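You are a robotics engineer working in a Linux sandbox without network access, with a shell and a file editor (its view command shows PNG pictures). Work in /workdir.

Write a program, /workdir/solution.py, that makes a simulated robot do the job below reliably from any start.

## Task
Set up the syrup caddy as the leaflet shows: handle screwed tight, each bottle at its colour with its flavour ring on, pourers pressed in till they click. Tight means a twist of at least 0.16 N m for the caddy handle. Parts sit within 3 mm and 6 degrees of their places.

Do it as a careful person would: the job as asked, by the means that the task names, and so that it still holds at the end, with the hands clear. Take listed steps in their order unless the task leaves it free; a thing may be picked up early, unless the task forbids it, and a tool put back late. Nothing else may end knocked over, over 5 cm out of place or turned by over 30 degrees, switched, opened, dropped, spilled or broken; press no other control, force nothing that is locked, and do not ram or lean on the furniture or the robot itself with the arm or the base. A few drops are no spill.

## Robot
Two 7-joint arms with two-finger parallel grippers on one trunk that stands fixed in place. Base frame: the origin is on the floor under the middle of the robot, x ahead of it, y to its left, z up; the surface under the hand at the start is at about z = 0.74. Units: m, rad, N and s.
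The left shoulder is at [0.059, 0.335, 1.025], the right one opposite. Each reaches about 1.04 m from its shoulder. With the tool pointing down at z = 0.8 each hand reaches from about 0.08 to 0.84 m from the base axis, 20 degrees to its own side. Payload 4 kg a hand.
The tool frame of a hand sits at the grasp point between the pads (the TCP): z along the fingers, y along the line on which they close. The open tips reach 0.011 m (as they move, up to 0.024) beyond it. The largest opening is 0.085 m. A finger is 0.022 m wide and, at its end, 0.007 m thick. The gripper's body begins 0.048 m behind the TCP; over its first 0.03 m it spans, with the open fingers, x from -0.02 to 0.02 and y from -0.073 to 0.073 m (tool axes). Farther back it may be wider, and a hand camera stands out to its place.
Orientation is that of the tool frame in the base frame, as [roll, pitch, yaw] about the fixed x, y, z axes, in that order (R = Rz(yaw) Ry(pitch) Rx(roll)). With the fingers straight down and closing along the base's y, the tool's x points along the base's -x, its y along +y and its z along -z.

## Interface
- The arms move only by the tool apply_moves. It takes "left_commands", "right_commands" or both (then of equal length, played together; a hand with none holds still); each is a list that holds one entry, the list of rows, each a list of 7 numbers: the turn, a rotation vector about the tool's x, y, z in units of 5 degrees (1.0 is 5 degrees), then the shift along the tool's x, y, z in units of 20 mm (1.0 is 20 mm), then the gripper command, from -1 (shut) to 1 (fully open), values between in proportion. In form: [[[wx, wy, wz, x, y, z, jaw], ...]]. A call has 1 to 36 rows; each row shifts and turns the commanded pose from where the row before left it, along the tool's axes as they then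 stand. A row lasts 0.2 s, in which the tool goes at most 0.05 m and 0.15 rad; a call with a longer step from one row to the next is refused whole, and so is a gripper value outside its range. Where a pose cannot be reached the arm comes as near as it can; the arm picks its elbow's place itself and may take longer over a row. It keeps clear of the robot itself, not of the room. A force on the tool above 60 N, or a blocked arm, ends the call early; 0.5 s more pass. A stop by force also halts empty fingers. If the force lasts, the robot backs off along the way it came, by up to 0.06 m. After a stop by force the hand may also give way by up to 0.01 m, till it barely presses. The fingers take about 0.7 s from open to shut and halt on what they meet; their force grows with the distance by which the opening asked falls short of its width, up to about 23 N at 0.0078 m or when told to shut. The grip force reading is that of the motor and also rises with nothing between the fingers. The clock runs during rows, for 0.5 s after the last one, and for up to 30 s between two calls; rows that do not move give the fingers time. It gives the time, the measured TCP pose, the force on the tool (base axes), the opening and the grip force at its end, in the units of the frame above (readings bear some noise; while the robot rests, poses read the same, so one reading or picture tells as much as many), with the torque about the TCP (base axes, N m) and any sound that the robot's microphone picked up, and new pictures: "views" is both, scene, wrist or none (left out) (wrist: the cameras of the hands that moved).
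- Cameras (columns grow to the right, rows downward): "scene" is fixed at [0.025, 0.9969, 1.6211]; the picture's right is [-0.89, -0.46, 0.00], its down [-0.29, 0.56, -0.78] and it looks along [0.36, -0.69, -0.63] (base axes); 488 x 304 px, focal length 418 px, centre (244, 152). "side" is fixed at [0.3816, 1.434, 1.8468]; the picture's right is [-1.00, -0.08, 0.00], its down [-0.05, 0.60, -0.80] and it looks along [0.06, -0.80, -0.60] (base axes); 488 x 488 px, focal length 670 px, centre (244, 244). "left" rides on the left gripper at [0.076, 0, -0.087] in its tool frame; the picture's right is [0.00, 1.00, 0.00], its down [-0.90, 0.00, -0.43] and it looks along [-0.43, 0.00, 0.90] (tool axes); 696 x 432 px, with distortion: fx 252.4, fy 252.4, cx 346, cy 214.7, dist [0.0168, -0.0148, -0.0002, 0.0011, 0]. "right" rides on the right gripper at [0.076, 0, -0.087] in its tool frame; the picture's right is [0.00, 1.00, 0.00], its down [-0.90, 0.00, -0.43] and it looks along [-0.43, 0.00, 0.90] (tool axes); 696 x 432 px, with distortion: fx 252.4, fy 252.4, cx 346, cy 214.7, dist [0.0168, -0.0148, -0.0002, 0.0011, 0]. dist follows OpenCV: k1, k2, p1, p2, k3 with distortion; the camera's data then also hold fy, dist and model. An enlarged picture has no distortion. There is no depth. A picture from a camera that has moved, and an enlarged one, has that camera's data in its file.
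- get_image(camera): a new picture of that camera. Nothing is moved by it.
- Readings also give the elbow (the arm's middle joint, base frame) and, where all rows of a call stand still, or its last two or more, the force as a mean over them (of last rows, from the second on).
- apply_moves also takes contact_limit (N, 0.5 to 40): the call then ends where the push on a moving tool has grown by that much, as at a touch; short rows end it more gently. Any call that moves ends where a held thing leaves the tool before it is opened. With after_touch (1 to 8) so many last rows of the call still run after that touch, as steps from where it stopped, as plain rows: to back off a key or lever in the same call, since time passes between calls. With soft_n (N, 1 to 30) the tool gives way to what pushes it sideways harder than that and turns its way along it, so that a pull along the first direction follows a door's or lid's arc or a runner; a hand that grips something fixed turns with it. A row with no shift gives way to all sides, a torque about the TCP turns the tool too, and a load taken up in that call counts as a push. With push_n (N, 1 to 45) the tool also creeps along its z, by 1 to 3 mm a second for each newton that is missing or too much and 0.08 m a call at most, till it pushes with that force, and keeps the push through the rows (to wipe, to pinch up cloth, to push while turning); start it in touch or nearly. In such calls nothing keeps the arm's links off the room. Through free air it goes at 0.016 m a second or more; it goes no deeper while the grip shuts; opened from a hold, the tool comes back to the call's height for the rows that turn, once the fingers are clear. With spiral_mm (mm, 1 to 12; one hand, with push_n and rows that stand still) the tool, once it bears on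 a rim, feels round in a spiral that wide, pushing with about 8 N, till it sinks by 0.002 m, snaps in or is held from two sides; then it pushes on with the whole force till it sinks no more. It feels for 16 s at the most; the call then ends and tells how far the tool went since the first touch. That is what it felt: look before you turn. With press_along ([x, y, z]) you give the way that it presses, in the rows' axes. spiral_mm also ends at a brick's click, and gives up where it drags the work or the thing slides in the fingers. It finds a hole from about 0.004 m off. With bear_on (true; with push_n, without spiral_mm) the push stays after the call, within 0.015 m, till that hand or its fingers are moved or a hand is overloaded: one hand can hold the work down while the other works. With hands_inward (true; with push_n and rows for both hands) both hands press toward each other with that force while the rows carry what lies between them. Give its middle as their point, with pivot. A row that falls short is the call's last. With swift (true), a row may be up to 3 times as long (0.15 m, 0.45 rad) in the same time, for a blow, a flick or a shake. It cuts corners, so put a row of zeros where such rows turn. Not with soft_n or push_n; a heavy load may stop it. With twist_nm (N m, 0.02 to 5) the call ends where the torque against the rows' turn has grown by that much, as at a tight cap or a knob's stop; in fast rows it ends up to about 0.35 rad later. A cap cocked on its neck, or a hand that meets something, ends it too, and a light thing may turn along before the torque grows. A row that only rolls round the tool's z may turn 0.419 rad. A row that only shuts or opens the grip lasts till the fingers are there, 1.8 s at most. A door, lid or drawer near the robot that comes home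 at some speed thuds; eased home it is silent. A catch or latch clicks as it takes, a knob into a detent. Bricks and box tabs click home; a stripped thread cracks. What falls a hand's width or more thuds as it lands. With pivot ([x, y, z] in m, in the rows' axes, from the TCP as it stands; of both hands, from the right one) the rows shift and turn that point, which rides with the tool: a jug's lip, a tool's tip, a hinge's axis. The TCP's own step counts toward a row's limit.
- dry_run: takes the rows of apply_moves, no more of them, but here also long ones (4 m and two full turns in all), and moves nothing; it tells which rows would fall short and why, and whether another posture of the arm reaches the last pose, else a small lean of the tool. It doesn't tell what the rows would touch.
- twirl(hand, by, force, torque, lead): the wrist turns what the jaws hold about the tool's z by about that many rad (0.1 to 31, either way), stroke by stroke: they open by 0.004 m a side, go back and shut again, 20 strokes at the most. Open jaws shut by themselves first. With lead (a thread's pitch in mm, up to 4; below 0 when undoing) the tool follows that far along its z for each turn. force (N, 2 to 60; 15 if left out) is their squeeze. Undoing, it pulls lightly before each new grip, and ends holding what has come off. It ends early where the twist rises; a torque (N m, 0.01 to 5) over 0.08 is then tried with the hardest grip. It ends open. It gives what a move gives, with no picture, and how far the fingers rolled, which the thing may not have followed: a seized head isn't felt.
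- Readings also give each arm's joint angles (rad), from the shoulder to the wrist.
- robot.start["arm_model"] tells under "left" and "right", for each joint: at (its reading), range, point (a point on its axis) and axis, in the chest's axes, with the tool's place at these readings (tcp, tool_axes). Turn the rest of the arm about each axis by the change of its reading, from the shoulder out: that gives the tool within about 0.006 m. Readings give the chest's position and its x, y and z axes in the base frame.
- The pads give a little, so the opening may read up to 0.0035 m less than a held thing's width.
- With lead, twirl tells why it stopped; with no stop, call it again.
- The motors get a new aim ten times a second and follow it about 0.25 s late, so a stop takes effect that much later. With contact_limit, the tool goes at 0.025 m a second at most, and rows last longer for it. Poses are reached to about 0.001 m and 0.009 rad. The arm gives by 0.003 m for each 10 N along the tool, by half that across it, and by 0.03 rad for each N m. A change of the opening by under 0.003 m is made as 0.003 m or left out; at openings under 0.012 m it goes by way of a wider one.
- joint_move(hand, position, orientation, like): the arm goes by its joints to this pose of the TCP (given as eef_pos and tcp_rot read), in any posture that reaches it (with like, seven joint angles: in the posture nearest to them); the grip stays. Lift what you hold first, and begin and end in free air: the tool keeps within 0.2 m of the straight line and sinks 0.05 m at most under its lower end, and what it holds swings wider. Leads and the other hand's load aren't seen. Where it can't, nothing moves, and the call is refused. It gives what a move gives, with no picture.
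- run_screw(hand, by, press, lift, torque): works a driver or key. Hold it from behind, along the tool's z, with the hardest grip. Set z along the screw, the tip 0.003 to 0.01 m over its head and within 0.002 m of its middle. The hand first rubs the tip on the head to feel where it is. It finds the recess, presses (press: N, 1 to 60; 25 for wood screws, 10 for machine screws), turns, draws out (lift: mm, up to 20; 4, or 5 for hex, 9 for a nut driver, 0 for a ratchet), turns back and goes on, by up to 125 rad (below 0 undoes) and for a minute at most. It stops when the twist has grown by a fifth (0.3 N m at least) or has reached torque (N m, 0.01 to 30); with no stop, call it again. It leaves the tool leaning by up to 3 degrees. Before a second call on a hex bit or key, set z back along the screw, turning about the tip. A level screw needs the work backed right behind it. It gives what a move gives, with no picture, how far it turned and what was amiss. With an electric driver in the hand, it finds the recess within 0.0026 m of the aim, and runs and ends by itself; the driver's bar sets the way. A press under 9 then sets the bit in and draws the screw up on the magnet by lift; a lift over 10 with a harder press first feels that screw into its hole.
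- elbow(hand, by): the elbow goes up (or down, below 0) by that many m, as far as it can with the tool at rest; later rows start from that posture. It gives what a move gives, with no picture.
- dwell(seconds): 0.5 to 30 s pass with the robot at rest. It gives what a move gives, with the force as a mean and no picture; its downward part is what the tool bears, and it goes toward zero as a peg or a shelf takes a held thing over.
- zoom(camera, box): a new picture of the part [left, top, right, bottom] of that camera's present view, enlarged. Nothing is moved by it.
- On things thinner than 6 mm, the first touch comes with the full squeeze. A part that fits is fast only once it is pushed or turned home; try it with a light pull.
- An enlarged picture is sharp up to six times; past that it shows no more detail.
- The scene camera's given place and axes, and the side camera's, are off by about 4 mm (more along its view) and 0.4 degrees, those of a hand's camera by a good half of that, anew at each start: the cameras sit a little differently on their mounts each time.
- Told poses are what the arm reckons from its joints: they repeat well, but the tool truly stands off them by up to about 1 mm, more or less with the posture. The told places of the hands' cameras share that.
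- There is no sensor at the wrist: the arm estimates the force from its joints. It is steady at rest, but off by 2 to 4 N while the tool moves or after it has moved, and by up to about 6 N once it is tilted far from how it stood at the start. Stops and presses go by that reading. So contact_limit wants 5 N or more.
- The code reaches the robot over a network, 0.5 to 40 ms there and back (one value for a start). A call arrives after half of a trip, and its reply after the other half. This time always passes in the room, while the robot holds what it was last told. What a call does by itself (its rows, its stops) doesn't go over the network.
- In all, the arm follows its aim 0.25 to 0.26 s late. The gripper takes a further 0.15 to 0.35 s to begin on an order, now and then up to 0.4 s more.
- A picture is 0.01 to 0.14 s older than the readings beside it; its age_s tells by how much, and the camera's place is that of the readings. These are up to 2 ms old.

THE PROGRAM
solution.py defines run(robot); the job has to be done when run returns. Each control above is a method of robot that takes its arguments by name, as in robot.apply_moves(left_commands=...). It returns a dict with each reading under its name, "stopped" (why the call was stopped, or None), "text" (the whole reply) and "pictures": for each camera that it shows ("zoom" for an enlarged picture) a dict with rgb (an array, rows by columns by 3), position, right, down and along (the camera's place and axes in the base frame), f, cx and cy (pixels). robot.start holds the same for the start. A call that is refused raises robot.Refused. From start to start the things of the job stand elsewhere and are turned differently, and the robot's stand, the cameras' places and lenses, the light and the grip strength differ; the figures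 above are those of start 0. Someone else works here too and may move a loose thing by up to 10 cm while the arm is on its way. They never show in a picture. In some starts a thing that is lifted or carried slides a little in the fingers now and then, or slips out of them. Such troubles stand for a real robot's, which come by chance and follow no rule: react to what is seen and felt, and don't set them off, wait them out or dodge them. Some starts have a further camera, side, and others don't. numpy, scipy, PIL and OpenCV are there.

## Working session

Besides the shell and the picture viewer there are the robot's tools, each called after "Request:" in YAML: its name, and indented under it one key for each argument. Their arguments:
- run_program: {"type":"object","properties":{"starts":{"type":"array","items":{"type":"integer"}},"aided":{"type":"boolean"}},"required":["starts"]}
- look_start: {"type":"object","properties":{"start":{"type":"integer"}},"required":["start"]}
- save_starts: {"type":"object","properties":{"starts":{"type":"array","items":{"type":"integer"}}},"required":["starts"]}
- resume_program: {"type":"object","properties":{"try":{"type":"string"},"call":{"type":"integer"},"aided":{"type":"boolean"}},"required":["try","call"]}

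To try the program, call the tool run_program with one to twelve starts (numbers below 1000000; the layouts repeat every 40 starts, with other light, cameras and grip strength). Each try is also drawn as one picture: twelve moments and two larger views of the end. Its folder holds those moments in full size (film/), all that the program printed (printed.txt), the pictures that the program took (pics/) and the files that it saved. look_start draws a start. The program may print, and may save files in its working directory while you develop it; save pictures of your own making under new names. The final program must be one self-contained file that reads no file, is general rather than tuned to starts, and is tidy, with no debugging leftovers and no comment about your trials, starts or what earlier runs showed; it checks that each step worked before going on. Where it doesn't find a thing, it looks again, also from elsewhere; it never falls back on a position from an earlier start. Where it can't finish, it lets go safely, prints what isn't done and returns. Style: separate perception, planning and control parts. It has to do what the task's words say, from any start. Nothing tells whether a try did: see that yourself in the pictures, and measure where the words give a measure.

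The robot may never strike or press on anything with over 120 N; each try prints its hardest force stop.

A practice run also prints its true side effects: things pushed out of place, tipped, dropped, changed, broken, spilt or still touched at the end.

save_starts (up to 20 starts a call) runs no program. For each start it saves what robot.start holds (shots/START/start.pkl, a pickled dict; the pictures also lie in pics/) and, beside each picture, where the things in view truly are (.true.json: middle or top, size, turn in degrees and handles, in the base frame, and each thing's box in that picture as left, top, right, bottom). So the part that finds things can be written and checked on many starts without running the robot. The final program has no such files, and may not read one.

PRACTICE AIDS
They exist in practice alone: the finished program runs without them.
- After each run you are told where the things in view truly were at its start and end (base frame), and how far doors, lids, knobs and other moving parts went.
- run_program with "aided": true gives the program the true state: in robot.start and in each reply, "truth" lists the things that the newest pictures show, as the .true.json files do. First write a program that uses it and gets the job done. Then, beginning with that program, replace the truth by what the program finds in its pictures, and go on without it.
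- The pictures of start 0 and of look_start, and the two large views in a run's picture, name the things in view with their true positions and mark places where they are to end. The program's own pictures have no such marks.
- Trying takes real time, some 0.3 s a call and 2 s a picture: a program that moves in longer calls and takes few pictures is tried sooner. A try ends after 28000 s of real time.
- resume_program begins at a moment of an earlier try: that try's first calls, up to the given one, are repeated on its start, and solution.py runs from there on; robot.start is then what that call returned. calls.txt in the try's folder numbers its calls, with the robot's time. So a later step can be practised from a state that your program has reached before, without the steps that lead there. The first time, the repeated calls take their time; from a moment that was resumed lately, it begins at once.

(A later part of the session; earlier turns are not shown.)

```bash
cd /workdir; cat src/20_view.py src/21_find.py
```

```text
# ======================================================================================
# Perception
# ======================================================================================

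TABLE_COLOUR = np.array([0.855, 0.69, 0.463])
FULL_SCALE = 220


def white_balance(rgb):
    """Channel gains that give the table top, which fills most of the picture, its own colour."""
    pixels = rgb[::3, ::3].reshape(-1, 3) / 255 + 0.01
    warm = pixels[(pixels[:, 0] > 1.3 * pixels[:, 2]) & (pixels[:, 0] < 1.5 * pixels[:, 1])]
    if len(warm) < 500:
        return np.ones(3)
    return TABLE_COLOUR / np.median(warm[warm[:, 1] > 0.75 * np.percentile(warm[:, 1], 80)], axis=0)


def tone_map(colour, tone):
    """For each pixel, from 0 to 1, how surely it has the named paint."""
    if tone == "label":
        return np.max([tone_map(colour, flavour) for flavour in FLAVOURS], axis=0)
    r, g, b = np.moveaxis(np.log(colour + 0.03), -1, 0)
    top = colour.max(-1)
    if tone == "cherry":
        return ramp(r - np.maximum(g, b) - 0.6 * np.maximum(g - b, 0), 0.4, 0.62)
    if tone == "mint":
        return ramp(g - np.maximum(r, b), 0.06, 0.25)
    if tone == "grape":
        return ramp(np.minimum(r, b) - g, 0.06, 0.24) * ramp(b - r, -0.35, -0.1)
    if tone == "lemon":
        return ramp(g - b - 1.5 * np.abs(r - g), 0.28, 0.55)
    if tone == "black":
        return ramp(top, 0.38, 0.26) * ramp(np.ptp(colour, axis=-1), 0.10, 0.05)
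    if tone == "wood":
        return ramp(colour[..., 1], 0.47, 0.38) * ramp(r - b, 0.1, 0.25) * ramp(r - g, 0.8, 0.6)
    if tone == "brown":
        return ramp(r - g, 0.33, 0.45) * ramp(g - b, 0.1, 0.25)
    return ramp(colour.min(-1), 0.5, 0.62) * ramp(r - b, 0.38, 0.25)


class View:
    """One picture as a pinhole view with balanced colours."""

    def __init__(self, picture, gain, mount=np.eye(4), hand=None):
        rgb, self.focal = picture["rgb"], picture["f"]
        self.centre = np.array([picture["cx"], picture["cy"]]) - 0.5
        if "dist" in picture:
            matrix = np.array([[self.focal, 0, self.centre[0]], [0, self.focal, self.centre[1]], [0, 0, 1]])
            rgb = cv2.undistort(rgb, matrix, np.array(picture["dist"]))
        self.colour = np.clip(rgb * (gain * FULL_SCALE / 255) + 0.5, 0, 255).astype(np.uint8)
        self.size = np.array(rgb.shape[1::-1])
        self.pose = frame(picture["position"], np.array([picture[k] for k in ("right", "down", "along")]).T) @ mount
        self.eye, self.hand = self.pose[:3, 3], hand
        self._tone, self._layers, self._free = None, {}, None

    def widened(self, tool, width, squeezed):
        """The view in which a soft part that the fingers squeeze has its own width again."""
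        view, across = copy.copy(self), np.outer(tool[:3, 1], tool[:3, 1])
        view.pose = frame(self.eye, (np.eye(3) + (squeezed / width - 1) * across) @ self.pose[:3, :3])
        view.hand = Solid.union(gripper_blocks(width)).at(tool)
        return view

    def project(self, points):
        local = (points - self.eye) @ self.pose[:3, :3]
        return self.centre + self.focal * local[..., :2] / np.maximum(local[..., 2:], 1e-3)

    def sees(self, points, border=3):
        pixels = self.project(points)
        return ((pixels > border) & (pixels < self.size - 1 - border)).all(-1)

    def sees_past_hand(self, points):
        """Like sees, for many points that all lie beyond the fingers."""
        if self._free is None:
            pixels = np.stack(np.meshgrid(*(np.arange(0, n + 8, 8) for n in self.size)), -1)
            rays = unit(np.dstack([(pixels - self.centre) / self.focal, np.ones(pixels.shape[:2])]))
            reach = self.hand.first_hits(self.eye, rays.reshape(-1, 3) @ self.pose[:3, :3].T)[0]
            self._free = cv2.erode(np.isinf(reach).reshape(pixels.shape[:2]).astype(np.uint8), np.ones((3, 3)))
        column, row = np.clip(self.project(points) / 8 + 0.5, 0, self.size // 8).astype(int).T
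        return self.sees(points) & (self._free[row, column] > 0)

    def scale(self, point):
        """Pixels per metre at a point."""
        return self.focal / max((point - self.eye) @ self.pose[:3, 2], 0.02)

    def sample(self, tone, blur, pixels):
        """Red, green, blue and tone at the pixels, after blurring by about so many pixels."""
        level = int(np.clip(round(np.log2(blur)), -1, 5))
        if tone != self._tone:
            tones = tone_map(cv2.GaussianBlur(self.colour, (0, 0), 0.7) * np.float32(1 / FULL_SCALE), tone)
            self._tone, self._layers = tone, {None: np.dstack([self.colour, (tones * FULL_SCALE).astype(np.uint8)])}
        if level not in self._layers:
            self._layers[level] = cv2.GaussianBlur(self._layers[None], (0, 0), 2.0**level)
        grid = np.ascontiguousarray(pixels.reshape(-1, pixels.shape[-2], 2), np.float32)
        values = cv2.remap(self._layers[level], grid, None, cv2.INTER_LINEAR, borderMode=cv2.BORDER_REPLICATE)
        return values.reshape(pixels.shape[:-1] + (4,)) * np.float32(1 / FULL_SCALE)


class Probes:
    """The visible outline points of a model in one view, and what should show at each."""

    def __init__(self, model, pose, view, around=None, stride=1):
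        points, ways, blocks, roles = (a[::stride] for a in model.outline(place(inverse(pose), view.eye)))
        self.model, self.view = model, view
        world = place(pose, points)
        across = np.cross(ways @ pose[:3, :3].T, unit(world - view.eye))
        length, across = np.where(roles == FILL, 1.0, np.linalg.norm(across, axis=1)), unit(across)
        own = model.solid.only(model.solid.paints != "glass").at(pose)
        reach, paints = Solid.union([own] + self._nearby(place(pose, model.middle), around)).first_hits(
            view.eye, unit(np.r_[world - 3e-4 * across, world + 3e-4 * across] - view.eye))
        reach, paints = reach.reshape(2, -1), paints.reshape(2, -1)
        seen = (reach.max(0) > np.linalg.norm(world - view.eye, axis=1) - 0.001) & view.sees(world)
        toned, glass = paints == model.tone, model.solid.paints[blocks] == "glass"
        seen &= toned.all(0) | (roles != FILL)
        sign = (toned[0] * 1.0 - toned[1]) * (roles == EDGE) * ~glass
        faint = glass | (paints[0] == paints[1])
        weight = length * np.where((sign != 0) | (roles != EDGE), 1.0, np.where(faint, 0.25, 0.6))
        self.points, self.ways, self.roles = points[seen], ways[seen], roles[seen]
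        self.sign, self.weight = sign[seen], weight[seen]

    def _nearby(self, middle, around):
        solids = [s for s in (around, self.view.hand) if s is not None]
        ray = unit(middle - self.view.eye)
        return [s.only((np.linalg.norm(np.cross(s.centres - middle, ray), axis=1) < s.bounds + self.model.radius)
                       & (s.paints != "room")) for s in solids]

    def normals(self, pose):
        """World points, their pixels and the outline's normals in the picture."""
        world = place(pose, self.points)
        pixels = self.view.project(world)
        way = unit(self.view.project(world + 1e-4 * self.ways @ pose[:3, :3].T) - pixels)
        return world, pixels, np.c_[way[:, 1], -way[:, 0]]

    def responses(self, pixels, normals, width, sharp=False):
        """From 0 to 1, how well the picture agrees with each probe at the given pixels."""
        before, on, after = (self.view.sample(self.model.tone, width / 2, pixels + k * width * normals)
                             for k in (-1, 0, 1))
        step = before - after
        contrast = np.sqrt((step[..., :3] ** 2).sum(-1))
        contrast = contrast / (contrast + (0.3 if sharp else 0.15))
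        toned = self.sign * step[..., 3]
        if sharp:
            toned = contrast * ramp(toned, -0.3, 0.15)
        ridge = np.maximum((on - (before + after) / 2)[..., :3].mean(-1), 0)
        edge = np.where(self.sign != 0, toned, contrast)
        return np.choose(self.roles, [edge, ridge / (ridge + 0.08), on[..., 3] * (not sharp)])

    def crisp_edges(self, pixels, normals, reach):
        """From 0 to 1, whether a crisp edge runs the right way at each whole pixel across each probe."""
        across, along = np.arange(-reach - 3, reach + 4)[:, None, None, None], np.array([-1.5, 0.0, 1.5])[:, None, None]
        grid = pixels + across * normals + along * np.c_[normals[:, 1], -normals[:, 0]]
        patch = np.sqrt(self.view.sample(self.model.tone, 1, grid)[..., :3])
        step = np.linalg.norm((patch[2:] - patch[:-2]).mean(1), axis=-1)
        skew = np.linalg.norm(patch[3:-3, 2] - patch[3:-3, 0], axis=-1) / 1.5
        peak = step[2:-2] - np.minimum(step[:-4], step[4:])
        return ramp(peak, 0.008, 0.025) * ramp(skew / (step[2:-2] + 1e-6), 0.45, 0.2)

    def tally(self, pose, play):
        """Edges found and expected, paint found and expected; the view may be off by the play in m."""
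        world, pixels, normals = self.normals(pose)
        scale, fill = self.view.scale(world.mean(0)), self.roles == FILL
        slack, shifts = int(max(1, round(0.0004 * scale))), lattice(play * scale, max(1.0, play * scale / 3))[:, :2]
        steps = np.round(shifts @ normals.T).astype(int)
        reach = slack + np.abs(steps).max()
        crisp = cv2.dilate(self.crisp_edges(pixels, normals, reach), np.ones((2 * slack + 1, 1)))
        weight, painted = self.weight * ~fill, fill | (self.sign != 0)
        found = np.take_along_axis(crisp, steps + reach, 0) @ weight
        inside = pixels + shifts[found.argmax()] - (self.sign * max(1.5, 0.001 * scale))[:, None] * normals
        return found.max(), weight.sum(), self.view.sample(self.model.tone, 1, inside)[:, 3] @ painted, painted.sum()


def agreement(model, pose, views, around=None):
    """From 0 to 1: the share of a model's edges that the pictures show, if they also show its paint."""
    totals = np.array([0.0, 4.0, 4.0, 10.0])
    for view in views:
        probes = Probes(model, pose, view, around)
        if len(probes.points):
            totals += probes.tally(pose, 0.001 * (len(views) > 1))
    return totals[0] / totals[1] * ramp(totals[2] / totals[3], 0.0, 0.3)


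def facing(views, model, pose):
    """The views that show a good part of a thing."""
    return [view for view in views if view.sees(place(pose, model.skin)).mean() > 0.35]


def scan(model, pose, views, width, offsets=np.zeros((1, 3)), around=None, stride=1):
    """The match, from 0 to 1, of a model at a pose shifted by each of the offsets."""
    total, count = np.zeros(len(offsets)), 1e-9
    for view in views:
        probes = Probes(model, pose, view, around, stride)
        if len(probes.points):
            world, _, normals = probes.normals(pose)
            pixels = view.project(world + offsets[:, None])
            span = max(1.3, width * view.scale(world.mean(0)))
            total += probes.responses(pixels, normals, span) @ probes.weight
            count += probes.weight.sum()
    return total / (count + 8.0 / stride)


def refine(model, pose, views, widths, spreads, around=None, prior=None):
    """Fit a pose to the pictures' edges, searching within ever smaller widths.

    The six spreads (m, rad; along the base axes, or a 6 x 6 covariance) say how far the pose
    may be from the prior one.  Each view may be a little off as a whole.
    """
    prior = pose if prior is None else prior
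    stiffness = np.linalg.inv(spreads if np.ndim(spreads) == 2 else np.diag(np.square(spreads)))
    slack = np.zeros((len(views), 2))
    for width in widths:
        all_probes = [Probes(model, pose, view, around) for view in views]
        for _ in range(2):
            pivot = place(pose, model.middle)
            away = np.r_[pivot - place(prior, model.middle), turn_vector(pose[:3, :3] @ prior[:3, :3].T)]
            rows = [_edge_rows(p, pose, pivot, width, shift) for p, shift in zip(all_probes, slack)]
            step, slack = _solve_edges(rows, views, pivot, stiffness, away, slack)
            spin = turn(step[3:])
            pose = frame(pivot + step[:3] - spin @ pivot, spin) @ pose
    return pose


def _edge_rows(probes, pose, pivot, width, shift):
    """For each probe: how its pixel follows the pose, how far off the edge is, and its trust."""
    view = probes.view
    if len(probes.points) < 5:
        return np.zeros((0, 8)), np.zeros(0), np.zeros(0), 1.0
    world, pixels, normals = probes.normals(pose)
    reach = max(2.0, width * view.scale(pivot))
    steps = np.linspace(-reach, reach, 15)
    line = pixels + shift + steps[:, None, None] * normals
    response = probes.responses(line, normals, max(1.2, reach / 3.5), sharp=True)
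    best = np.clip((response * (1 - 0.35 * (steps / reach)[:, None] ** 2)).argmax(0), 1, 13)
    low, peak, high = (response[best + k, np.arange(len(best))] for k in (-1, 0, 1))
    fraction = np.clip((high - low) / np.maximum(2 * (2 * peak - low - high), 1e-6), -0.7, 0.7)
    miss = steps[best] + fraction * (steps[1] - steps[0])
    moves = np.stack([((view.project(world + 1e-4 * axis) - pixels) * normals).sum(1) / 1e-4 for axis in np.eye(3)], 1)
    trust = probes.weight * ramp(peak, 0.06, 0.4) * (peak + 0.02 > np.maximum(low, high))
    return np.c_[moves, np.cross(world - pivot, moves), normals], miss, trust, max(0.7, reach / 4)


def _solve_edges(rows, views, pivot, stiffness, away, slack):
    """A robust least-squares step for the pose and for each view's own shift."""
    size = 6 + slack.size
    base, pull, blocks = np.zeros((size, size)), np.zeros(size), []
    base[:6, :6], pull[:6] = stiffness, -stiffness @ away
    for i, (view, (jacobian, miss, trust, noise)) in enumerate(zip(views, rows)):
        own = slice(6 + 2 * i, 8 + 2 * i)
        give = (0.002 * view.focal if len(views) > 1 else 0.01) ** -2
        base[own, own], pull[own] = give * np.eye(2), -give * slack[i]
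        wide = np.zeros((len(miss), size))
        wide[:, :6], wide[:, own] = jacobian[:, :6], jacobian[:, 6:]
        blocks.append(np.c_[wide / noise, miss / noise, trust])
    table = np.concatenate(blocks)
    jacobian, miss, trust, step = table[:, :-2], table[:, -2], table[:, -1], np.zeros(size)
    for softness in (3.0, 1.5, 1.0, 1.0):
        weight = 0.25 * trust / (1 + ((miss - jacobian @ step) / softness) ** 2) ** 2
        step = np.linalg.solve(base + (jacobian.T * weight) @ jacobian, pull + (jacobian.T * weight) @ miss)
    return step[:6], slack + step[6:].reshape(-1, 2)


PART_KINDS = ("handle", "bottle", "ring", "pourer")
FREE = (0.01, 0.01, 0.01, 0.3, 0.3, 0.3)
RESTING = (0.01, 0.01, 0.003, 0.15, 0.15, 0.3)
FLAT = (0.02, 0.02, 0.0005, 0.002, 0.002, 0.1)
UNTURNED = (0.003, 0.003, 0.001, 0.0001, 0.0001, 0.0001)
PINCH = 0.013 * Z
UPRIGHT = rad(5)
SWINGS = np.r_[-48:-12:4, -12:12:2, 12:49:4]


def camera_mount(view, tool):
    """How the camera truly sits relative to its told place, from a view of the open pads."""
    edges = np.r_[PAD_EDGES, np.multiply(PAD_EDGES, (1, -1, 1))] @ tool[:3, :3].T
    starts, ends, dark_sides = (edges[:, i, None] for i in range(3))
    points = tool[:3, 3] + starts + np.linspace(0, 1, 12)[:, None] * (ends - starts)
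    along, darker = (unit(view.project(points + 1e-4 * unit(way)) - view.project(points)).reshape(-1, 2)
                     for way in (ends - starts, dark_sides))
    normals, best = unit(darker - along * (darker * along).sum(1, keepdims=True)), np.zeros(3)
    for reach, step, width in ((0.012, 0.001, 4), (0.0016, 0.0004, 2), (0.0005, 0.0001, 1)):
        offsets = best + lattice(reach, step, spread(reach, step))
        pixels = view.project(points.reshape(-1, 3) + offsets[:, None])
        light, dark = (view.sample("black", width / 2, pixels + k * width * normals)[..., :3].mean(-1) for k in (-1, 1))
        best = offsets[np.tanh(1.25 * np.log((light + 0.05) / (dark + 0.05))).mean(1).argmax()]
    return frame(-best @ view.pose[:3, :3])


def judged(model, pose, views, around=None):
    """A thing with its match; a part, which must rest on something, loses by floating or sinking in."""
    match = agreement(model, pose, facing(views, model, pose), around)
    if model.kind in PART_KINDS:
        clearance = around.distances(place(pose, np.r_[model.skin, [model.middle]])).min()
        match *= 1 - 0.3 * ramp(clearance, 0.003, 0.01) - 0.5 * ramp(-clearance, 0.004, 0.012)
    return Thing(model, pose, match)


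def promising(model, guesses, views, offsets, width, around=None):
    """Each guessed pose at its best offset, with a rough match."""
    for pose in guesses:
        matches = scan(model, pose, views, width, offsets, around, stride=3)
        yield Thing(model, shifted(pose, offsets[matches.argmax()]), matches.max())


def best_of(things):
    return max(things, key=lambda thing: thing.match)


def find_fixture(model, views, centre, reach, step, heading=0.0):
    """A large thing that stands on the table within reach of a centre, turned about to a heading."""
    guesses = [frame((*centre[:2], TABLE_Z), about(Z, heading + yaw)) for yaw in rad(np.arange(-24, 25, 6))]
    rough = best_of(promising(model, guesses, views, lattice(reach, step), 0.7 * step))
    return judged(model, refine(model, rough.pose, views, np.geomspace(step, 0.002, 4), FLAT), views)


def hot_spots(views, tone, size, points, count):
    """The points, well apart, at which the views agree that they show a small patch of the tone."""
    values = np.full((len(views), len(points)), np.nan)
    for row, view in zip(values, views):
        inside = np.flatnonzero(view.sees_past_hand(points))
        if len(inside):
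            pixels = np.resize(view.project(points[inside]), (len(inside) // 1000 + 1, 1000, 2))
            blur = size * view.scale(points[inside].mean(0))
            tones = view.sample(tone, blur, pixels)[..., 3] - view.sample(tone, 4 * blur, pixels)[..., 3]
            row[inside] = np.sqrt(np.maximum(tones.ravel()[:len(inside)], 0))
    score = (np.nansum(values, 0) / (np.isfinite(values).sum(0) + 1)) ** 2
    spots = []
    while len(spots) < count and score.max() > 0.05:
        spots.append(points[score.argmax()])
        score[np.linalg.norm(points[:, :2] - spots[-1][:2], axis=1) < 3.8 * size] = 0
    return spots


def resting_poses(model, spot):
    """The ways in which a part whose middle is near a spot may have come to rest; upright ones first."""
    tilts = {"ring": {0: 1, 25: 6, 90: 4}, "pourer": {0: 1, 68: 8, 90: 12, 112: 12},
             "bottle": {0: 1, 90: 12}, "handle": {0: 1, 86: 24}}[model.kind]
    for tilt, count in tilts.items():
        for k in range(count):
            axes = about(Z, 2 * np.pi * k / count) @ about(Y, rad(tilt))
            poses = [model.resting(spot, axes, level) for level in [TABLE_Z] + [TABLE_Z + BOARD_TOP] * (tilt == 0)]
            high = spot[2] > place(poses[-1], model.middle)[2] + 0.025
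            yield from [poses[0], frame(spot - axes @ model.middle, axes)] if high else poses


def find_at(model, views, spot, around, reach=0.016):
    """The best pose for a part whose coloured middle is near a spot."""
    views = [view for view in views if view.sees_past_hand(spot[None])[0]]
    views = sorted(views, key=lambda v: -v.scale(spot) * (0.4 + v.sees(spot, 0.03 * v.scale(spot))))[:4]
    if not views:
        return Thing(model, frame(spot))
    width = 0.003 if model.kind == "pourer" else 0.004
    rough = list(promising(model, resting_poses(model, spot), views[:3], lattice(reach, width), width))
    rough = [best_of(rough[:2])] + sorted(rough[2:], key=lambda thing: -thing.match)[:2]

    def settled(pose):
        pose = refine(model, pose, views, np.geomspace(1.2 * width, 0.001, 3), RESTING, around)
        return judged(model, pose, views, around)

    best = best_of(settled(thing.pose) for thing in rough)
    if model.kind in ("bottle", "ring"):
        best = best_of([best, settled(best.pose @ frame(2 * model.middle, about(X, np.pi)))])
    return best


def find_parts(model, views, points, around, wanted=1):
    """The best matches for a kind of part among the points, best first."""
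    size = 0.006 if model.kind == "pourer" else 0.009
    found = [find_at(model, views, spot, around) for spot in hot_spots(views, model.tone, size, points, wanted + 4)]
    distinct = []
    for thing in sorted(found, key=lambda t: -t.match):
        if all(np.linalg.norm(thing.middle - other.middle) > 0.022 for other in distinct):
            distinct.append(thing)
    return distinct


def spout_turn(pose, views, around):
    """By how much an upright pourer is turned: in each view, the way in which its spout bends off its body."""
    bodies = [refine(POURER_BODY, pose, [view], (0.0015, 0.0008, 0.0005), UNTURNED, around) for view in views]

    def edge_share(angle):
        totals = np.array([0.0, 4.0])
        for view, body in zip(views, bodies):
            probes = Probes(SPOUT_END, spun(body, angle), view)
            totals += probes.tally(spun(body, angle), 0.001)[:2] if len(probes.points) else 0.0
        return totals[0] / totals[1]

    angles, lifts = rad(np.arange(0, 360, 8)), np.outer(np.linspace(-0.001, 0.0005, 11), Z)
    shares = np.array([edge_share(angle) for angle in angles])
    angles = angles[(np.roll(shares, 1) + shares + np.roll(shares, -1)).argmax()] + rad(np.arange(-14, 15))
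    matches = np.array([sum(scan(SPOUT_END, spun(body, angle), [view], 0.0002, lifts)
                            for view, body in zip(views, bodies)) for angle in angles])
    return np.average(angles, weights=np.maximum(matches - matches.max() + 0.04, 0).sum(1))


def with_spout(body, views, around):
    """A pourer's full pose, from that of its round body."""
    if tilt_of(body.pose) < UPRIGHT:
        pose = frame(body.middle - POURER.middle)
        return Thing(POURER, spun(pose, spout_turn(pose, views, around)), body.match)
    turns = [spun(body.pose, angle) for angle in rad(np.arange(0, 360, 12))]
    pose = max(turns, key=lambda pose: scan(POURER, pose, views, 0.0012, around=around)[0])
    return judged(POURER, refine(POURER, pose, views, (0.002, 0.001, 0.0007), FREE, around), views, around)


def followed(thing, views, around):
    """A thing fitted anew near the pose that it is believed to have."""
    views = facing(views, thing.model, thing.pose)
    if not views:
        return Thing(thing.model, thing.pose)
    offsets = lattice(0.006, 0.002)
    matches = scan(thing.model, thing.pose, views, 0.002, offsets, around, stride=2)
    start = shifted(thing.pose, offsets[(matches - 4 * np.linalg.norm(offsets, axis=1)).argmax()])
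    if thing.model.kind not in PART_KINDS:
        spreads = FLAT
    else:
        swivel = 0.005 + 0.15 * np.sin(tilt_of(thing.pose))
        spreads = RESTING if len(views) > 1 else (0.005, 0.005, 0.0003, 0.01, 0.01, swivel)
    pose = refine(thing.model, start, views, (0.002, 0.001, 0.0006), spreads, around, thing.pose)
    return judged(thing.model, pose, views, around)


def refound(thing, views, around):
    """A part fitted anew near its believed place, however it has come to rest there."""
    return best_of([followed(thing, views, around), find_at(thing.model, views, thing.middle, around, 0.024)])


def levelled(thing, level, views, around):
    """A part that stands nearly straight at about a level, or seems sunk in the table, made to rest exactly."""
    model, axes = thing.model, thing.pose[:3, :3]
    lowest = place(thing.pose, model.skin)[:, 2].min()
    if abs(axes[2, 2]) > np.cos(UPRIGHT) and abs(level - lowest) < 0.007:
        pose = model.resting(thing.middle, swing_to(axes[:, 2], np.sign(axes[2, 2]) * Z) @ axes, level)
    elif lowest < TABLE_Z:
        pose = model.resting(thing.middle, axes, TABLE_Z)
    else:
        return thing
    return Thing(model, refine(model, pose, views, (0.003, 0.0015, 0.0007), FLAT, around), thing.match)


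def fit_held(model, in_hand, tool, view, around):
    """Where a held part lies in the tool's frame, and its match.

    It is taken to have slid down, crept in or swung in the fingers only where that fits clearly better.
    """
    down = tool[:3, :3] @ (-tool[2, :3] * (1, 0, 1))
    slides = np.r_[np.outer(np.linspace(0, 0.02, 21), down), np.outer(np.linspace(0.001, 0.01, 10), -tool[:3, 2])]

    def fitted(pose, slide, swing):
        own = np.diag([0.0008, 0.0005, 0.0008, 0.005, swing, 0.005]) ** 2
        own[3:, 3:] += 0.03**2 * np.outer(in_hand[:3, 2], in_hand[:3, 2])
        lever = np.kron(np.eye(2), tool[:3, :3])
        lever[:3, 3:] = np.cross(np.eye(3), place(pose, model.middle) - place(tool, PINCH)).T @ tool[:3, :3]
        spreads = lever @ own @ lever.T
        spreads[:3, :3] += slide**2 * np.outer(down, down)
        pose = refine(model, pose, [view], (0.002, 0.001, 0.0005), spreads, around)
        match = agreement(model, pose, [view], around)
        return (match + scan(model, pose, [view], 0.0007, around=around)[0]) / 2, Thing(model, pose, match)

    def slipped(angle):
        pose = tool @ frame(PINCH, about(Y, angle)) @ frame(-PINCH) @ in_hand
        doubts = 3 * np.linalg.norm(slides, axis=1) + 0.1 * abs(angle)
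        merits = scan(model, pose, [view], 0.001, slides, around) - doubts
        return merits.max(), doubts[merits.argmax()], shifted(pose, slides[merits.argmax()])

    merit, best = fitted(tool @ in_hand, 0.001, 0.012)
    to_beat = merit + 0.03
    for _, doubt, pose in sorted(map(slipped, rad(SWINGS)), key=lambda slip: -slip[0])[:3]:
        merit, other = fitted(pose, 0.002, 0.04)
        if merit - doubt > to_beat:
            to_beat, best = merit - doubt, other
    return inverse(tool) @ best.pose, best.match


def label_order(caddy, views):
    """The flavours of the caddy's cups, read from the labels in front of them."""
    shares = np.zeros((4, 4))
    for cup, y in enumerate(CUP_PLACES):
        points = place(caddy.pose, lattice((0.004, 0.018), 0.004) + (-0.0375, y, 0.0187))
        for view in views:
            if view.sees_past_hand(points).all():
                shares[cup] += [view.sample(f, 1, view.project(points))[..., 3].mean() for f in FLAVOURS]
    order = max(itertools.permutations(range(4)), key=lambda order: np.sqrt(shares[range(4), order]).sum())
    return [FLAVOURS[i] for i in order]
```

```bash
cd /workdir; cat src/22_scene.py src/30_arm.py src/31_space.py
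```

```text
PARTS = {"handle": HANDLE,
         **{f"{flavour} ring": RINGS[flavour] for flavour in FLAVOURS},
         **{f"{flavour} bottle": BOTTLES[flavour] for flavour in FLAVOURS},
         **{f"pourer {number}": POURER for number in (1, 2, 3, 4)}}
FIXTURES = {"bottle board": (BOTTLE_BOARD, (0.03, 0.28, 0.0)),
            "pourer board": (POURER_BOARD, (0.04, -0.27, 0.0)),
            "leaflet": (LEAFLET, (0.2, 0.0, 0.0))}
PAINT_HEIGHTS = {"handle": (0.154, 0.015), "ring": (0.01, 0.022, 0.034),
                 "bottle": (0.022, 0.04, 0.06), "pourer": (0.013, 0.024, 0.035)}
MOUTHS = {"handle": (STUD_TOP, STUD_TOP - CUP_FLOOR), "bottle": (CUP_RIM, CUP_RIM - CUP_FLOOR),
          "ring": (CUP_FLOOR + BOTTLE_TOP, BOTTLE_TOP - RING_SEAT), "pourer": (CUP_FLOOR + BOTTLE_TOP, STEM)}
COMFORT = {"board": 0.003, "leaflet": 0.015}


@dataclass
class Socket:
    """Where a part is to sit, how deep it goes in (nothing on the bare table), and whether its turn counts."""

    pose: np.ndarray
    depth: float = 0.0
    keyed: bool = False


class Scene:
    """What is known of the table: the things by name, one that is only suspected, and the room about them."""

    def __init__(self):
        self.things, self.suspect, self.flavours, self.origin = {}, None, list(FLAVOURS), None
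        self.room = [box((0.15, 1.3), (-1.0, 1.2), (0.6, TABLE_Z), "room")]

    def furnish(self, caddy):
        """Add the wall at the table's right end and the shelf over its back, with a margin."""
        self.things["caddy"], self.origin = caddy, caddy.pose[:3, 3]
        x, y, _ = self.origin
        self.room += [box((-0.5, 1.3), (y - 1.0, y - 0.66), (0.6, 2.0), "room"),
                      box((x + 0.08, x + 0.6), (-1.0, 1.2), (1.34, 1.42), "room"),
                      box((x + 0.43, x + 0.6), (-1.0, 1.2), (0.6, 2.0), "room")]

    def obstacles(self, *without):
        """Solids, each with the gap that a hand should like to keep from it."""
        return [(solid, 0.003) for solid in self.room] + [
            (thing.solid, COMFORT.get(thing.model.kind, 0.01))
            for name, thing in self.things.items() if name not in without]

    def around(self, *without):
        return Solid.union([solid for solid, _ in self.obstacles(*without)])

    def level_under(self, point):
        """The height of the board or table under a point."""
        boards = [place(inverse(thing.pose), point) for thing in self.things.values() if thing.model.kind == "board"]
        return TABLE_Z + BOARD_TOP * any((np.abs(local[:2]) < BOARD_HALVES).all() for local in boards)

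    def is_another(self, name, thing):
        """Whether a thing that was taken for the named part is known under another name."""
        return any(other != name and known.model.kind == thing.model.kind
                   and np.linalg.norm(known.middle - thing.middle) < 0.02 for other, known in self.things.items())

    def on_caddy(self, name):
        x, y, z = place(inverse(self.things["caddy"].pose), self.things[name].pose[:3, 3])
        return name in PARTS and abs(x) < 0.03 and abs(y) < 0.126 and z > 0.012

    def update(self, name, thing):
        """Take in a new sight of a thing; what stands on the caddy goes along with it."""
        if name == "caddy":
            motion = thing.pose @ inverse(self.things[name].pose)
            for rider in [self.things[other] for other in self.things if self.on_caddy(other)]:
                rider.pose = motion @ rider.pose
        self.things[name] = thing

    def search_points(self, name, centre, reach):
        """The places at which a part's paint might show, apart from those that other things explain."""
        model = PARTS[name]
        points = lattice(reach, 0.005, PAINT_HEIGHTS[model.kind]) + (*centre[:2], TABLE_Z)
        points = points[(points[:, 0] > self.origin[0] - 0.34) & (points[:, 0] < self.origin[0] + 0.4)]
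        for other, thing in self.things.items():
            alike = thing.solid.only(np.isin(thing.model.solid.paints, ("white", "label", model.tone)))
            if other != name and len(alike.paints):
                points = points[alike.distances(points).min(0) > 0.01]
        return points

    def socket(self, kind, flavour=None):
        """The place of the handle, or of one flavour's bottle, ring or pourer."""
        y = CUP_PLACES[self.flavours.index(flavour)] if flavour else 0.0
        mouth, depth = MOUTHS[kind]
        return Socket(self.things["caddy"].pose @ frame((0.0, y, mouth - depth)), depth, keyed=kind == "pourer")


# ======================================================================================
# Planning
# ======================================================================================

class Arm:
    """Kinematics of one arm, built from the robot's own description of it."""

    def __init__(self, model, chest):
        self.limits = np.array(model["range"])
        self.at = np.array(model["at"])
        self.points = place(chest, np.array(model["point"]))
        self.axes = unit(np.array(model["axis"])) @ chest[:3, :3].T
        self.tool = chest @ frame(model["tcp"], np.array(model["tool_axes"]).T)
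        tool, points, axes = (part[0] for part in self.forward(np.zeros((1, 7))))
        self.signs = np.sign(axes[:, 1] + axes[:, 2])
        self.shoulder = np.r_[points[0, :2], points[1, 2]]
        self.lengths = np.diff([points[1, 2], points[3, 2], points[5, 2], tool[2, 3]])
        self.stretched_axes = tool[:3, :3]

    def forward(self, joints):
        """Tool poses, joint points and joint axes for a batch of postures."""
        moved = np.broadcast_to(np.eye(4), (len(joints), 4, 4))
        points, axes = [], []
        for point, axis, angle in zip(self.points, self.axes, (joints - self.at).T):
            points.append(place(moved, point))
            axes.append(moved[:, :3, :3] @ axis)
            spin = about(axis, angle)
            moved = moved @ frame(point - spin @ point, spin)
        return moved @ self.tool, np.stack(points, 1), np.stack(axes, 1)

    def follow(self, joints, poses, steps=3):
        """The postures nearest to the given ones that reach the poses, and the miss in m."""
        for _ in range(steps):
            tool, points, axes = self.forward(joints)
            twist = turn_vector(poses[:, :3, :3] @ np.swapaxes(tool[:, :3, :3], 1, 2))
            error = np.c_[poses[:, :3, 3] - tool[:, :3, 3], twist]
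            jacobian = np.concatenate([np.cross(axes, tool[:, None, :3, 3] - points), axes], 2)
            normal = np.swapaxes(jacobian, 1, 2) @ jacobian + 1e-4 * np.eye(6)
            joints = joints + np.clip(jacobian @ np.linalg.solve(normal, error[..., None]), -0.4, 0.4)[..., 0]
        return joints, np.linalg.norm(poses[:, :3, 3] - self.forward(joints)[0][:, :3, 3], axis=1)

    def solve(self, poses, swivel, flipped):
        """Postures with the elbow swung out of its highest place and the wrist either way."""
        upper, lower, hand = self.lengths
        line = poses[:, :3, 3] - hand * poses[:, :3, 2] - self.shoulder
        span = np.clip(np.linalg.norm(line, axis=1, keepdims=True), 0.2, upper + lower - 1e-3)
        line = unit(line)
        up = unit(Z - line * line[:, 2:])
        along = (upper**2 - lower**2 + span**2) / (2 * span)
        out = np.cos(swivel)[:, None] * up + np.sin(swivel)[:, None] * np.cross(line, up)
        elbow = along * line + np.sqrt(upper**2 - along**2) * out
        angles, axes = [], np.eye(3)
        for link in (unit(elbow), unit(span * line - elbow), poses[:, :3, 2]):
            local = (link[:, None] @ axes)[:, 0]
            angles += [heading_of(local), np.arccos(np.clip(local[:, 2], -1, 1))]
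            axes = axes @ about(Z, angles[-2]) @ about(Y, angles[-1])
        rest = np.swapaxes(axes, 1, 2) @ poses[:, :3, :3] @ self.stretched_axes.T
        joints = np.stack(angles + [heading_of(rest[:, :, 0])], 1)
        back = np.abs(joints[:, 0]) > rad(115)
        joints[back] = joints[back] * [1, -1, 1, 1, 1, 1, 1] + [np.pi, 0, np.pi, 0, 0, 0, 0]
        joints[flipped] = joints[flipped] * [1, 1, 1, 1, 1, -1, 1] + [0, 0, 0, 0, np.pi, 0, np.pi]
        return self.follow(wrapped(joints * self.signs), poses)

    def room(self, joints):
        """How far the postures stay from the nearest joint limit."""
        return np.minimum(joints - self.limits[:, 0], self.limits[:, 1] - joints).min(-1)

    def links(self, joints):
        """Balls that cover the upper arm and the forearm."""
        points = self.forward(joints)[1]
        steps = np.linspace(0, 1, 8)[:, None]
        centres = [points[:, i, None] + steps * (points[:, i + 2, None] - points[:, i, None]) for i in (1, 3)]
        return balls_at(np.concatenate(centres, 1)[:, 2:], 0.062)

    def solid(self, joints):
        """The whole arm as an obstacle to the other one."""
        tool, points, _ = (part[0] for part in self.forward(joints[None]))
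        line = [self.shoulder - 0.3 * Z, points[1], points[3], points[5], tool[:3, 3]]
        return Solid.union([rod(a, b, 0.07, "room") for a, b in zip(line, line[1:])])


FREE_AIR = 0.02
STRETCH = (0.30, 0.728)


def balls_at(points, radius=0.0):
    points = np.asarray(points, float)
    return np.concatenate([points, np.full(points.shape[:-1] + (1,), radius)], -1)


def carried(poses, balls):
    """The balls of a shape at each of the tool's poses."""
    radii = np.broadcast_to(balls[:, 3:], (len(poses), len(balls), 1))
    return np.concatenate([place(poses, balls[:, :3]), radii], -1)


@functools.lru_cache
def empty_hand(opening, closing=0.0):
    """Balls that cover the hand, its camera and wrist, and what the tips gain in closing by so much."""
    gripper = Solid.union(gripper_blocks(opening))
    pads = gripper.at(frame((tip_depth(opening - closing) - tip_depth(opening)) * Z))
    bulk = Solid.union([cone(-0.14, -0.078, 0.0425, "hand"),
                        box((-0.058, -0.03), (-0.02, 0.02), (-0.117, -0.08), "hand"),
                        box((0.03, 0.1), (-0.022, 0.022), (-0.12, -0.08), "hand"),
                        box((0.03, 0.088), (-0.045, 0.045), (-0.175, -0.142), "hand")])
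    return np.r_[balls_at(gripper.only(gripper.paints == "black").surface(0.008)),
                 balls_at(pads.only(pads.styles == "full").surface(0.012)),
                 balls_at(gripper.only(gripper.paints == "hand").surface(0.016), 0.001),
                 balls_at(bulk.surface(0.022), 0.005),
                 balls_at(np.arange(-0.14, -0.33, -0.03)[:, None] * Z, 0.054)]


def laden_hand(width, model, in_hand):
    return np.r_[empty_hand(width), balls_at(place(in_hand, model.hull))]


class Space:
    """Where one arm may go among obstacles, each given with the gap that it likes to be kept."""

    def __init__(self, arm, obstacles):
        self.arm = arm
        self.solids, self.comfort = [o[0] for o in obstacles], np.array([o[1] for o in obstacles])

    def gaps(self, balls, cap=FREE_AIR + 0.005):
        return np.stack([solid.least_gaps(balls, cap) for solid in self.solids], -1)

    def crowding(self, gaps):
        """A cost for passing near things, endless for touching them."""
        return np.where(gaps.min(-1) < 0.0004, np.inf, 2 * (ramp(gaps / self.comfort, 1, 0) ** 2).sum(-1))

    def within_reach(self, poses):
        wrists = poses[:, :3, 3] - self.arm.lengths[2] * poses[:, :3, 2]
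        spans = np.linalg.norm(wrists - self.arm.shoulder, axis=1)
        return (spans > STRETCH[0]) & (spans < STRETCH[1])

    def strain(self, joints, miss):
        """A cost for postures near joint limits, singular ones, obstacles and the robot's own middle."""
        links = self.arm.links(joints)
        room, gaps = self.arm.room(joints), self.gaps(links, 0.04).min(1)
        cost = (ramp(room, 0.5, 0.1) ** 2 + ramp(np.abs(joints[:, 5]), 0.5, 0.15) ** 2 + ramp(gaps, 0.04, 0.01) ** 2
                + 0.5 * ramp(np.abs(joints[:, 4]), 1.3, 2.6) + 2 * ramp(np.linalg.norm(links[:, -1, :2], axis=1), 0.15, 0.0))
        return np.where((miss < 0.001) & (room > 0.1) & (gaps > 0.01), cost, np.inf)

    def postures(self, poses, near):
        """For each pose, the easiest posture and its cost."""
        swivels = np.tile(rad([0, -15, 15, -30, 30, -50, 50]), 2)
        every, flipped = np.tile(swivels, len(poses)), np.tile(np.arange(14) > 6, len(poses))
        joints, miss = self.arm.solve(np.repeat(poses, 14, 0), every, flipped)
        cost = (self.strain(joints, miss) + 0.8 * every**2 + 0.12 * np.abs(joints - near).max(1)).reshape(-1, 14)
        return joints.reshape(-1, 14, 7)[np.arange(len(poses)), cost.argmin(1)], cost.min(1)

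    def appraise(self, poses, rise, shape, near):
        """Costs of working at the poses, and the postures at the given rise above them."""
        costs, joints = np.full(len(poses), np.inf), np.zeros((len(poses), 7))
        above = shifted(poses, rise * Z)
        left = np.flatnonzero(self.within_reach(poses) & self.within_reach(above))
        if len(left):
            gaps = [self.gaps(carried(shifted(poses[left], h * Z), shape), self.comfort.max())
                    for h in np.linspace(0, rise, 3 if rise else 1)]
            costs[left] = self.crowding(np.min(gaps, 0))
            left = np.flatnonzero(np.isfinite(costs))
        if len(left):
            joints[left], strain = self.postures(above[left], near)
            lower = self.strain(*self.arm.follow(joints[left], poses[left]))
            costs[left] += np.maximum(strain, lower)
        return costs, joints

    def corridor(self, pose, joints, shape):
        """The best straight way from a pose into free air: its end's pose and posture, or None."""
        start = self.gaps(carried(pose[None], shape))[0]
        if start.min() >= FREE_AIR:
            return pose, joints
        ways = np.array([Z] + [about(Z, bearing) @ about(Y, slope) @ Z for slope in rad([25, 50, 80])
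                               for bearing in rad(np.arange(0, 360, 45))])
        costs, best = 0.3 * (1 - ways[:, 2]), (np.inf, None)
        for length in (0.008, 0.016, 0.028, 0.04, 0.055, 0.07, 0.09, 0.11, 0.13, 0.15, 0.18):
            left = np.flatnonzero(costs + 3 * length < best[0])
            if not len(left):
                break
            poses = shifted(pose, length * ways[left])
            gaps = self.gaps(carried(poses, shape))
            costs[left] += 0.5 * self.crowding(np.where(gaps >= start - 0.0002, np.maximum(gaps, 0.001), gaps))
            ends, miss = self.arm.follow(np.tile(joints, (len(left), 1)), poses, 5)
            costs[left[(miss > 0.001) | (self.arm.room(ends) < 0.06) | ~self.within_reach(poses)]] = np.inf
            totals = np.where(gaps.min(1) >= FREE_AIR, costs[left] + 3 * length, np.inf)
            if totals.min() < best[0]:
                best = totals.min(), (poses[totals.argmin()], ends[totals.argmin()])
        return best[1]

    def _passable(self, start, end, shape, upright, margin, extra):
        steps = np.linspace(0, 1, 3 + int(np.abs(end - start).max() / 0.04))[:, None]
        joints = start + steps * (end - start)
        tools = self.arm.forward(joints)[0]
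        path = tools[:, :3, 3]
        stray = np.linalg.norm(path - path[0] - steps * (path[-1] - path[0]), axis=1).max()
        if stray > 0.16 or path[:, 2].min() < min(path[0, 2], path[-1, 2]) - 0.04:
            return False
        if upright is not None:
            tilts = tilt_of(tools @ upright)
            if tilts.max() > max(tilts[0], tilts[-1]) + rad(25):
                return False
        away = np.minimum(*(np.linalg.norm(path - path[i], axis=1) for i in (0, -1)))
        needed = margin + extra * ramp(away, 0.02, 0.1)
        return ((self.gaps(self.arm.links(joints), 0.04).min(1) > 0.005).all()
                and (self.gaps(carried(tools, shape), 0.04).min(1) > needed).all())

    def _detours(self, joints):
        """Postures near one, with the tool higher up or nearer to the shoulder."""
        tool = self.arm.forward(joints[None])[0][0]
        inward = unit((self.arm.shoulder - tool[:3, 3]) * (1, 1, 0))
        moves = np.array([up * Z + back * way for up, back, way in (
            (0.04, 0.0, X), (0.09, 0.0, X), (0.05, 0.04, inward), (0.12, 0.08, inward), (0.2, 0.1, inward),
            (0.02, 0.1, -X), (0.06, 0.2, -X), (0.02, 0.18, inward), (0.15, 0.2, inward))])
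        moved, miss = self.arm.follow(np.tile(joints, (len(moves), 1)), shifted(tool, moves), 6)
        return list(moved[(miss < 0.002) & (self.arm.room(moved) > 0.1)])

    def route(self, start, goal, shape, home, upright=None):
        """Postures to pass through by straight joint moves, the goal last, or None."""
        middle = (start + goal) / 2
        nodes = [start, goal, middle, home, np.r_[home[:6], start[6]], np.r_[home[:6], goal[6]]]
        nodes = np.array(nodes + [posture for base in (start, goal, middle, home) for posture in self._detours(base)])
        room = self.gaps(carried(self.arm.forward(nodes)[0], shape), 0.04).min(1)
        margin = min(0.014, room[:2].min() - 0.003)
        for extra in (0.012, 0.0):
            useful = (room > margin + extra) | (np.arange(len(nodes)) < 2)
            path = shortest_path(nodes[useful], lambda a, b: self._passable(a, b, shape, upright, margin, extra))
            if path is not None:
                return path
        return None


def shortest_path(nodes, passable):
    """The nodes that lead from the first to the second; links are only tested when they are wanted."""
    steps = np.abs(nodes[:, None] - nodes)
    lengths, checked = steps.max(-1) + 0.1 * steps.sum(-1) + 0.4, set()
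    while True:
        distances, before = dijkstra(lengths, indices=0, return_predecessors=True)
        if np.isinf(distances[1]):
            return None
        path = [1]
        while path[0] != 0:
            path.insert(0, before[path[0]])
        for link in zip(path, path[1:]):
            if link not in checked and not passable(*nodes[list(link)]):
                lengths[link] = lengths[link[::-1]] = np.inf
                break
            checked.add(link)
        else:
            return nodes[path[1:]]
```

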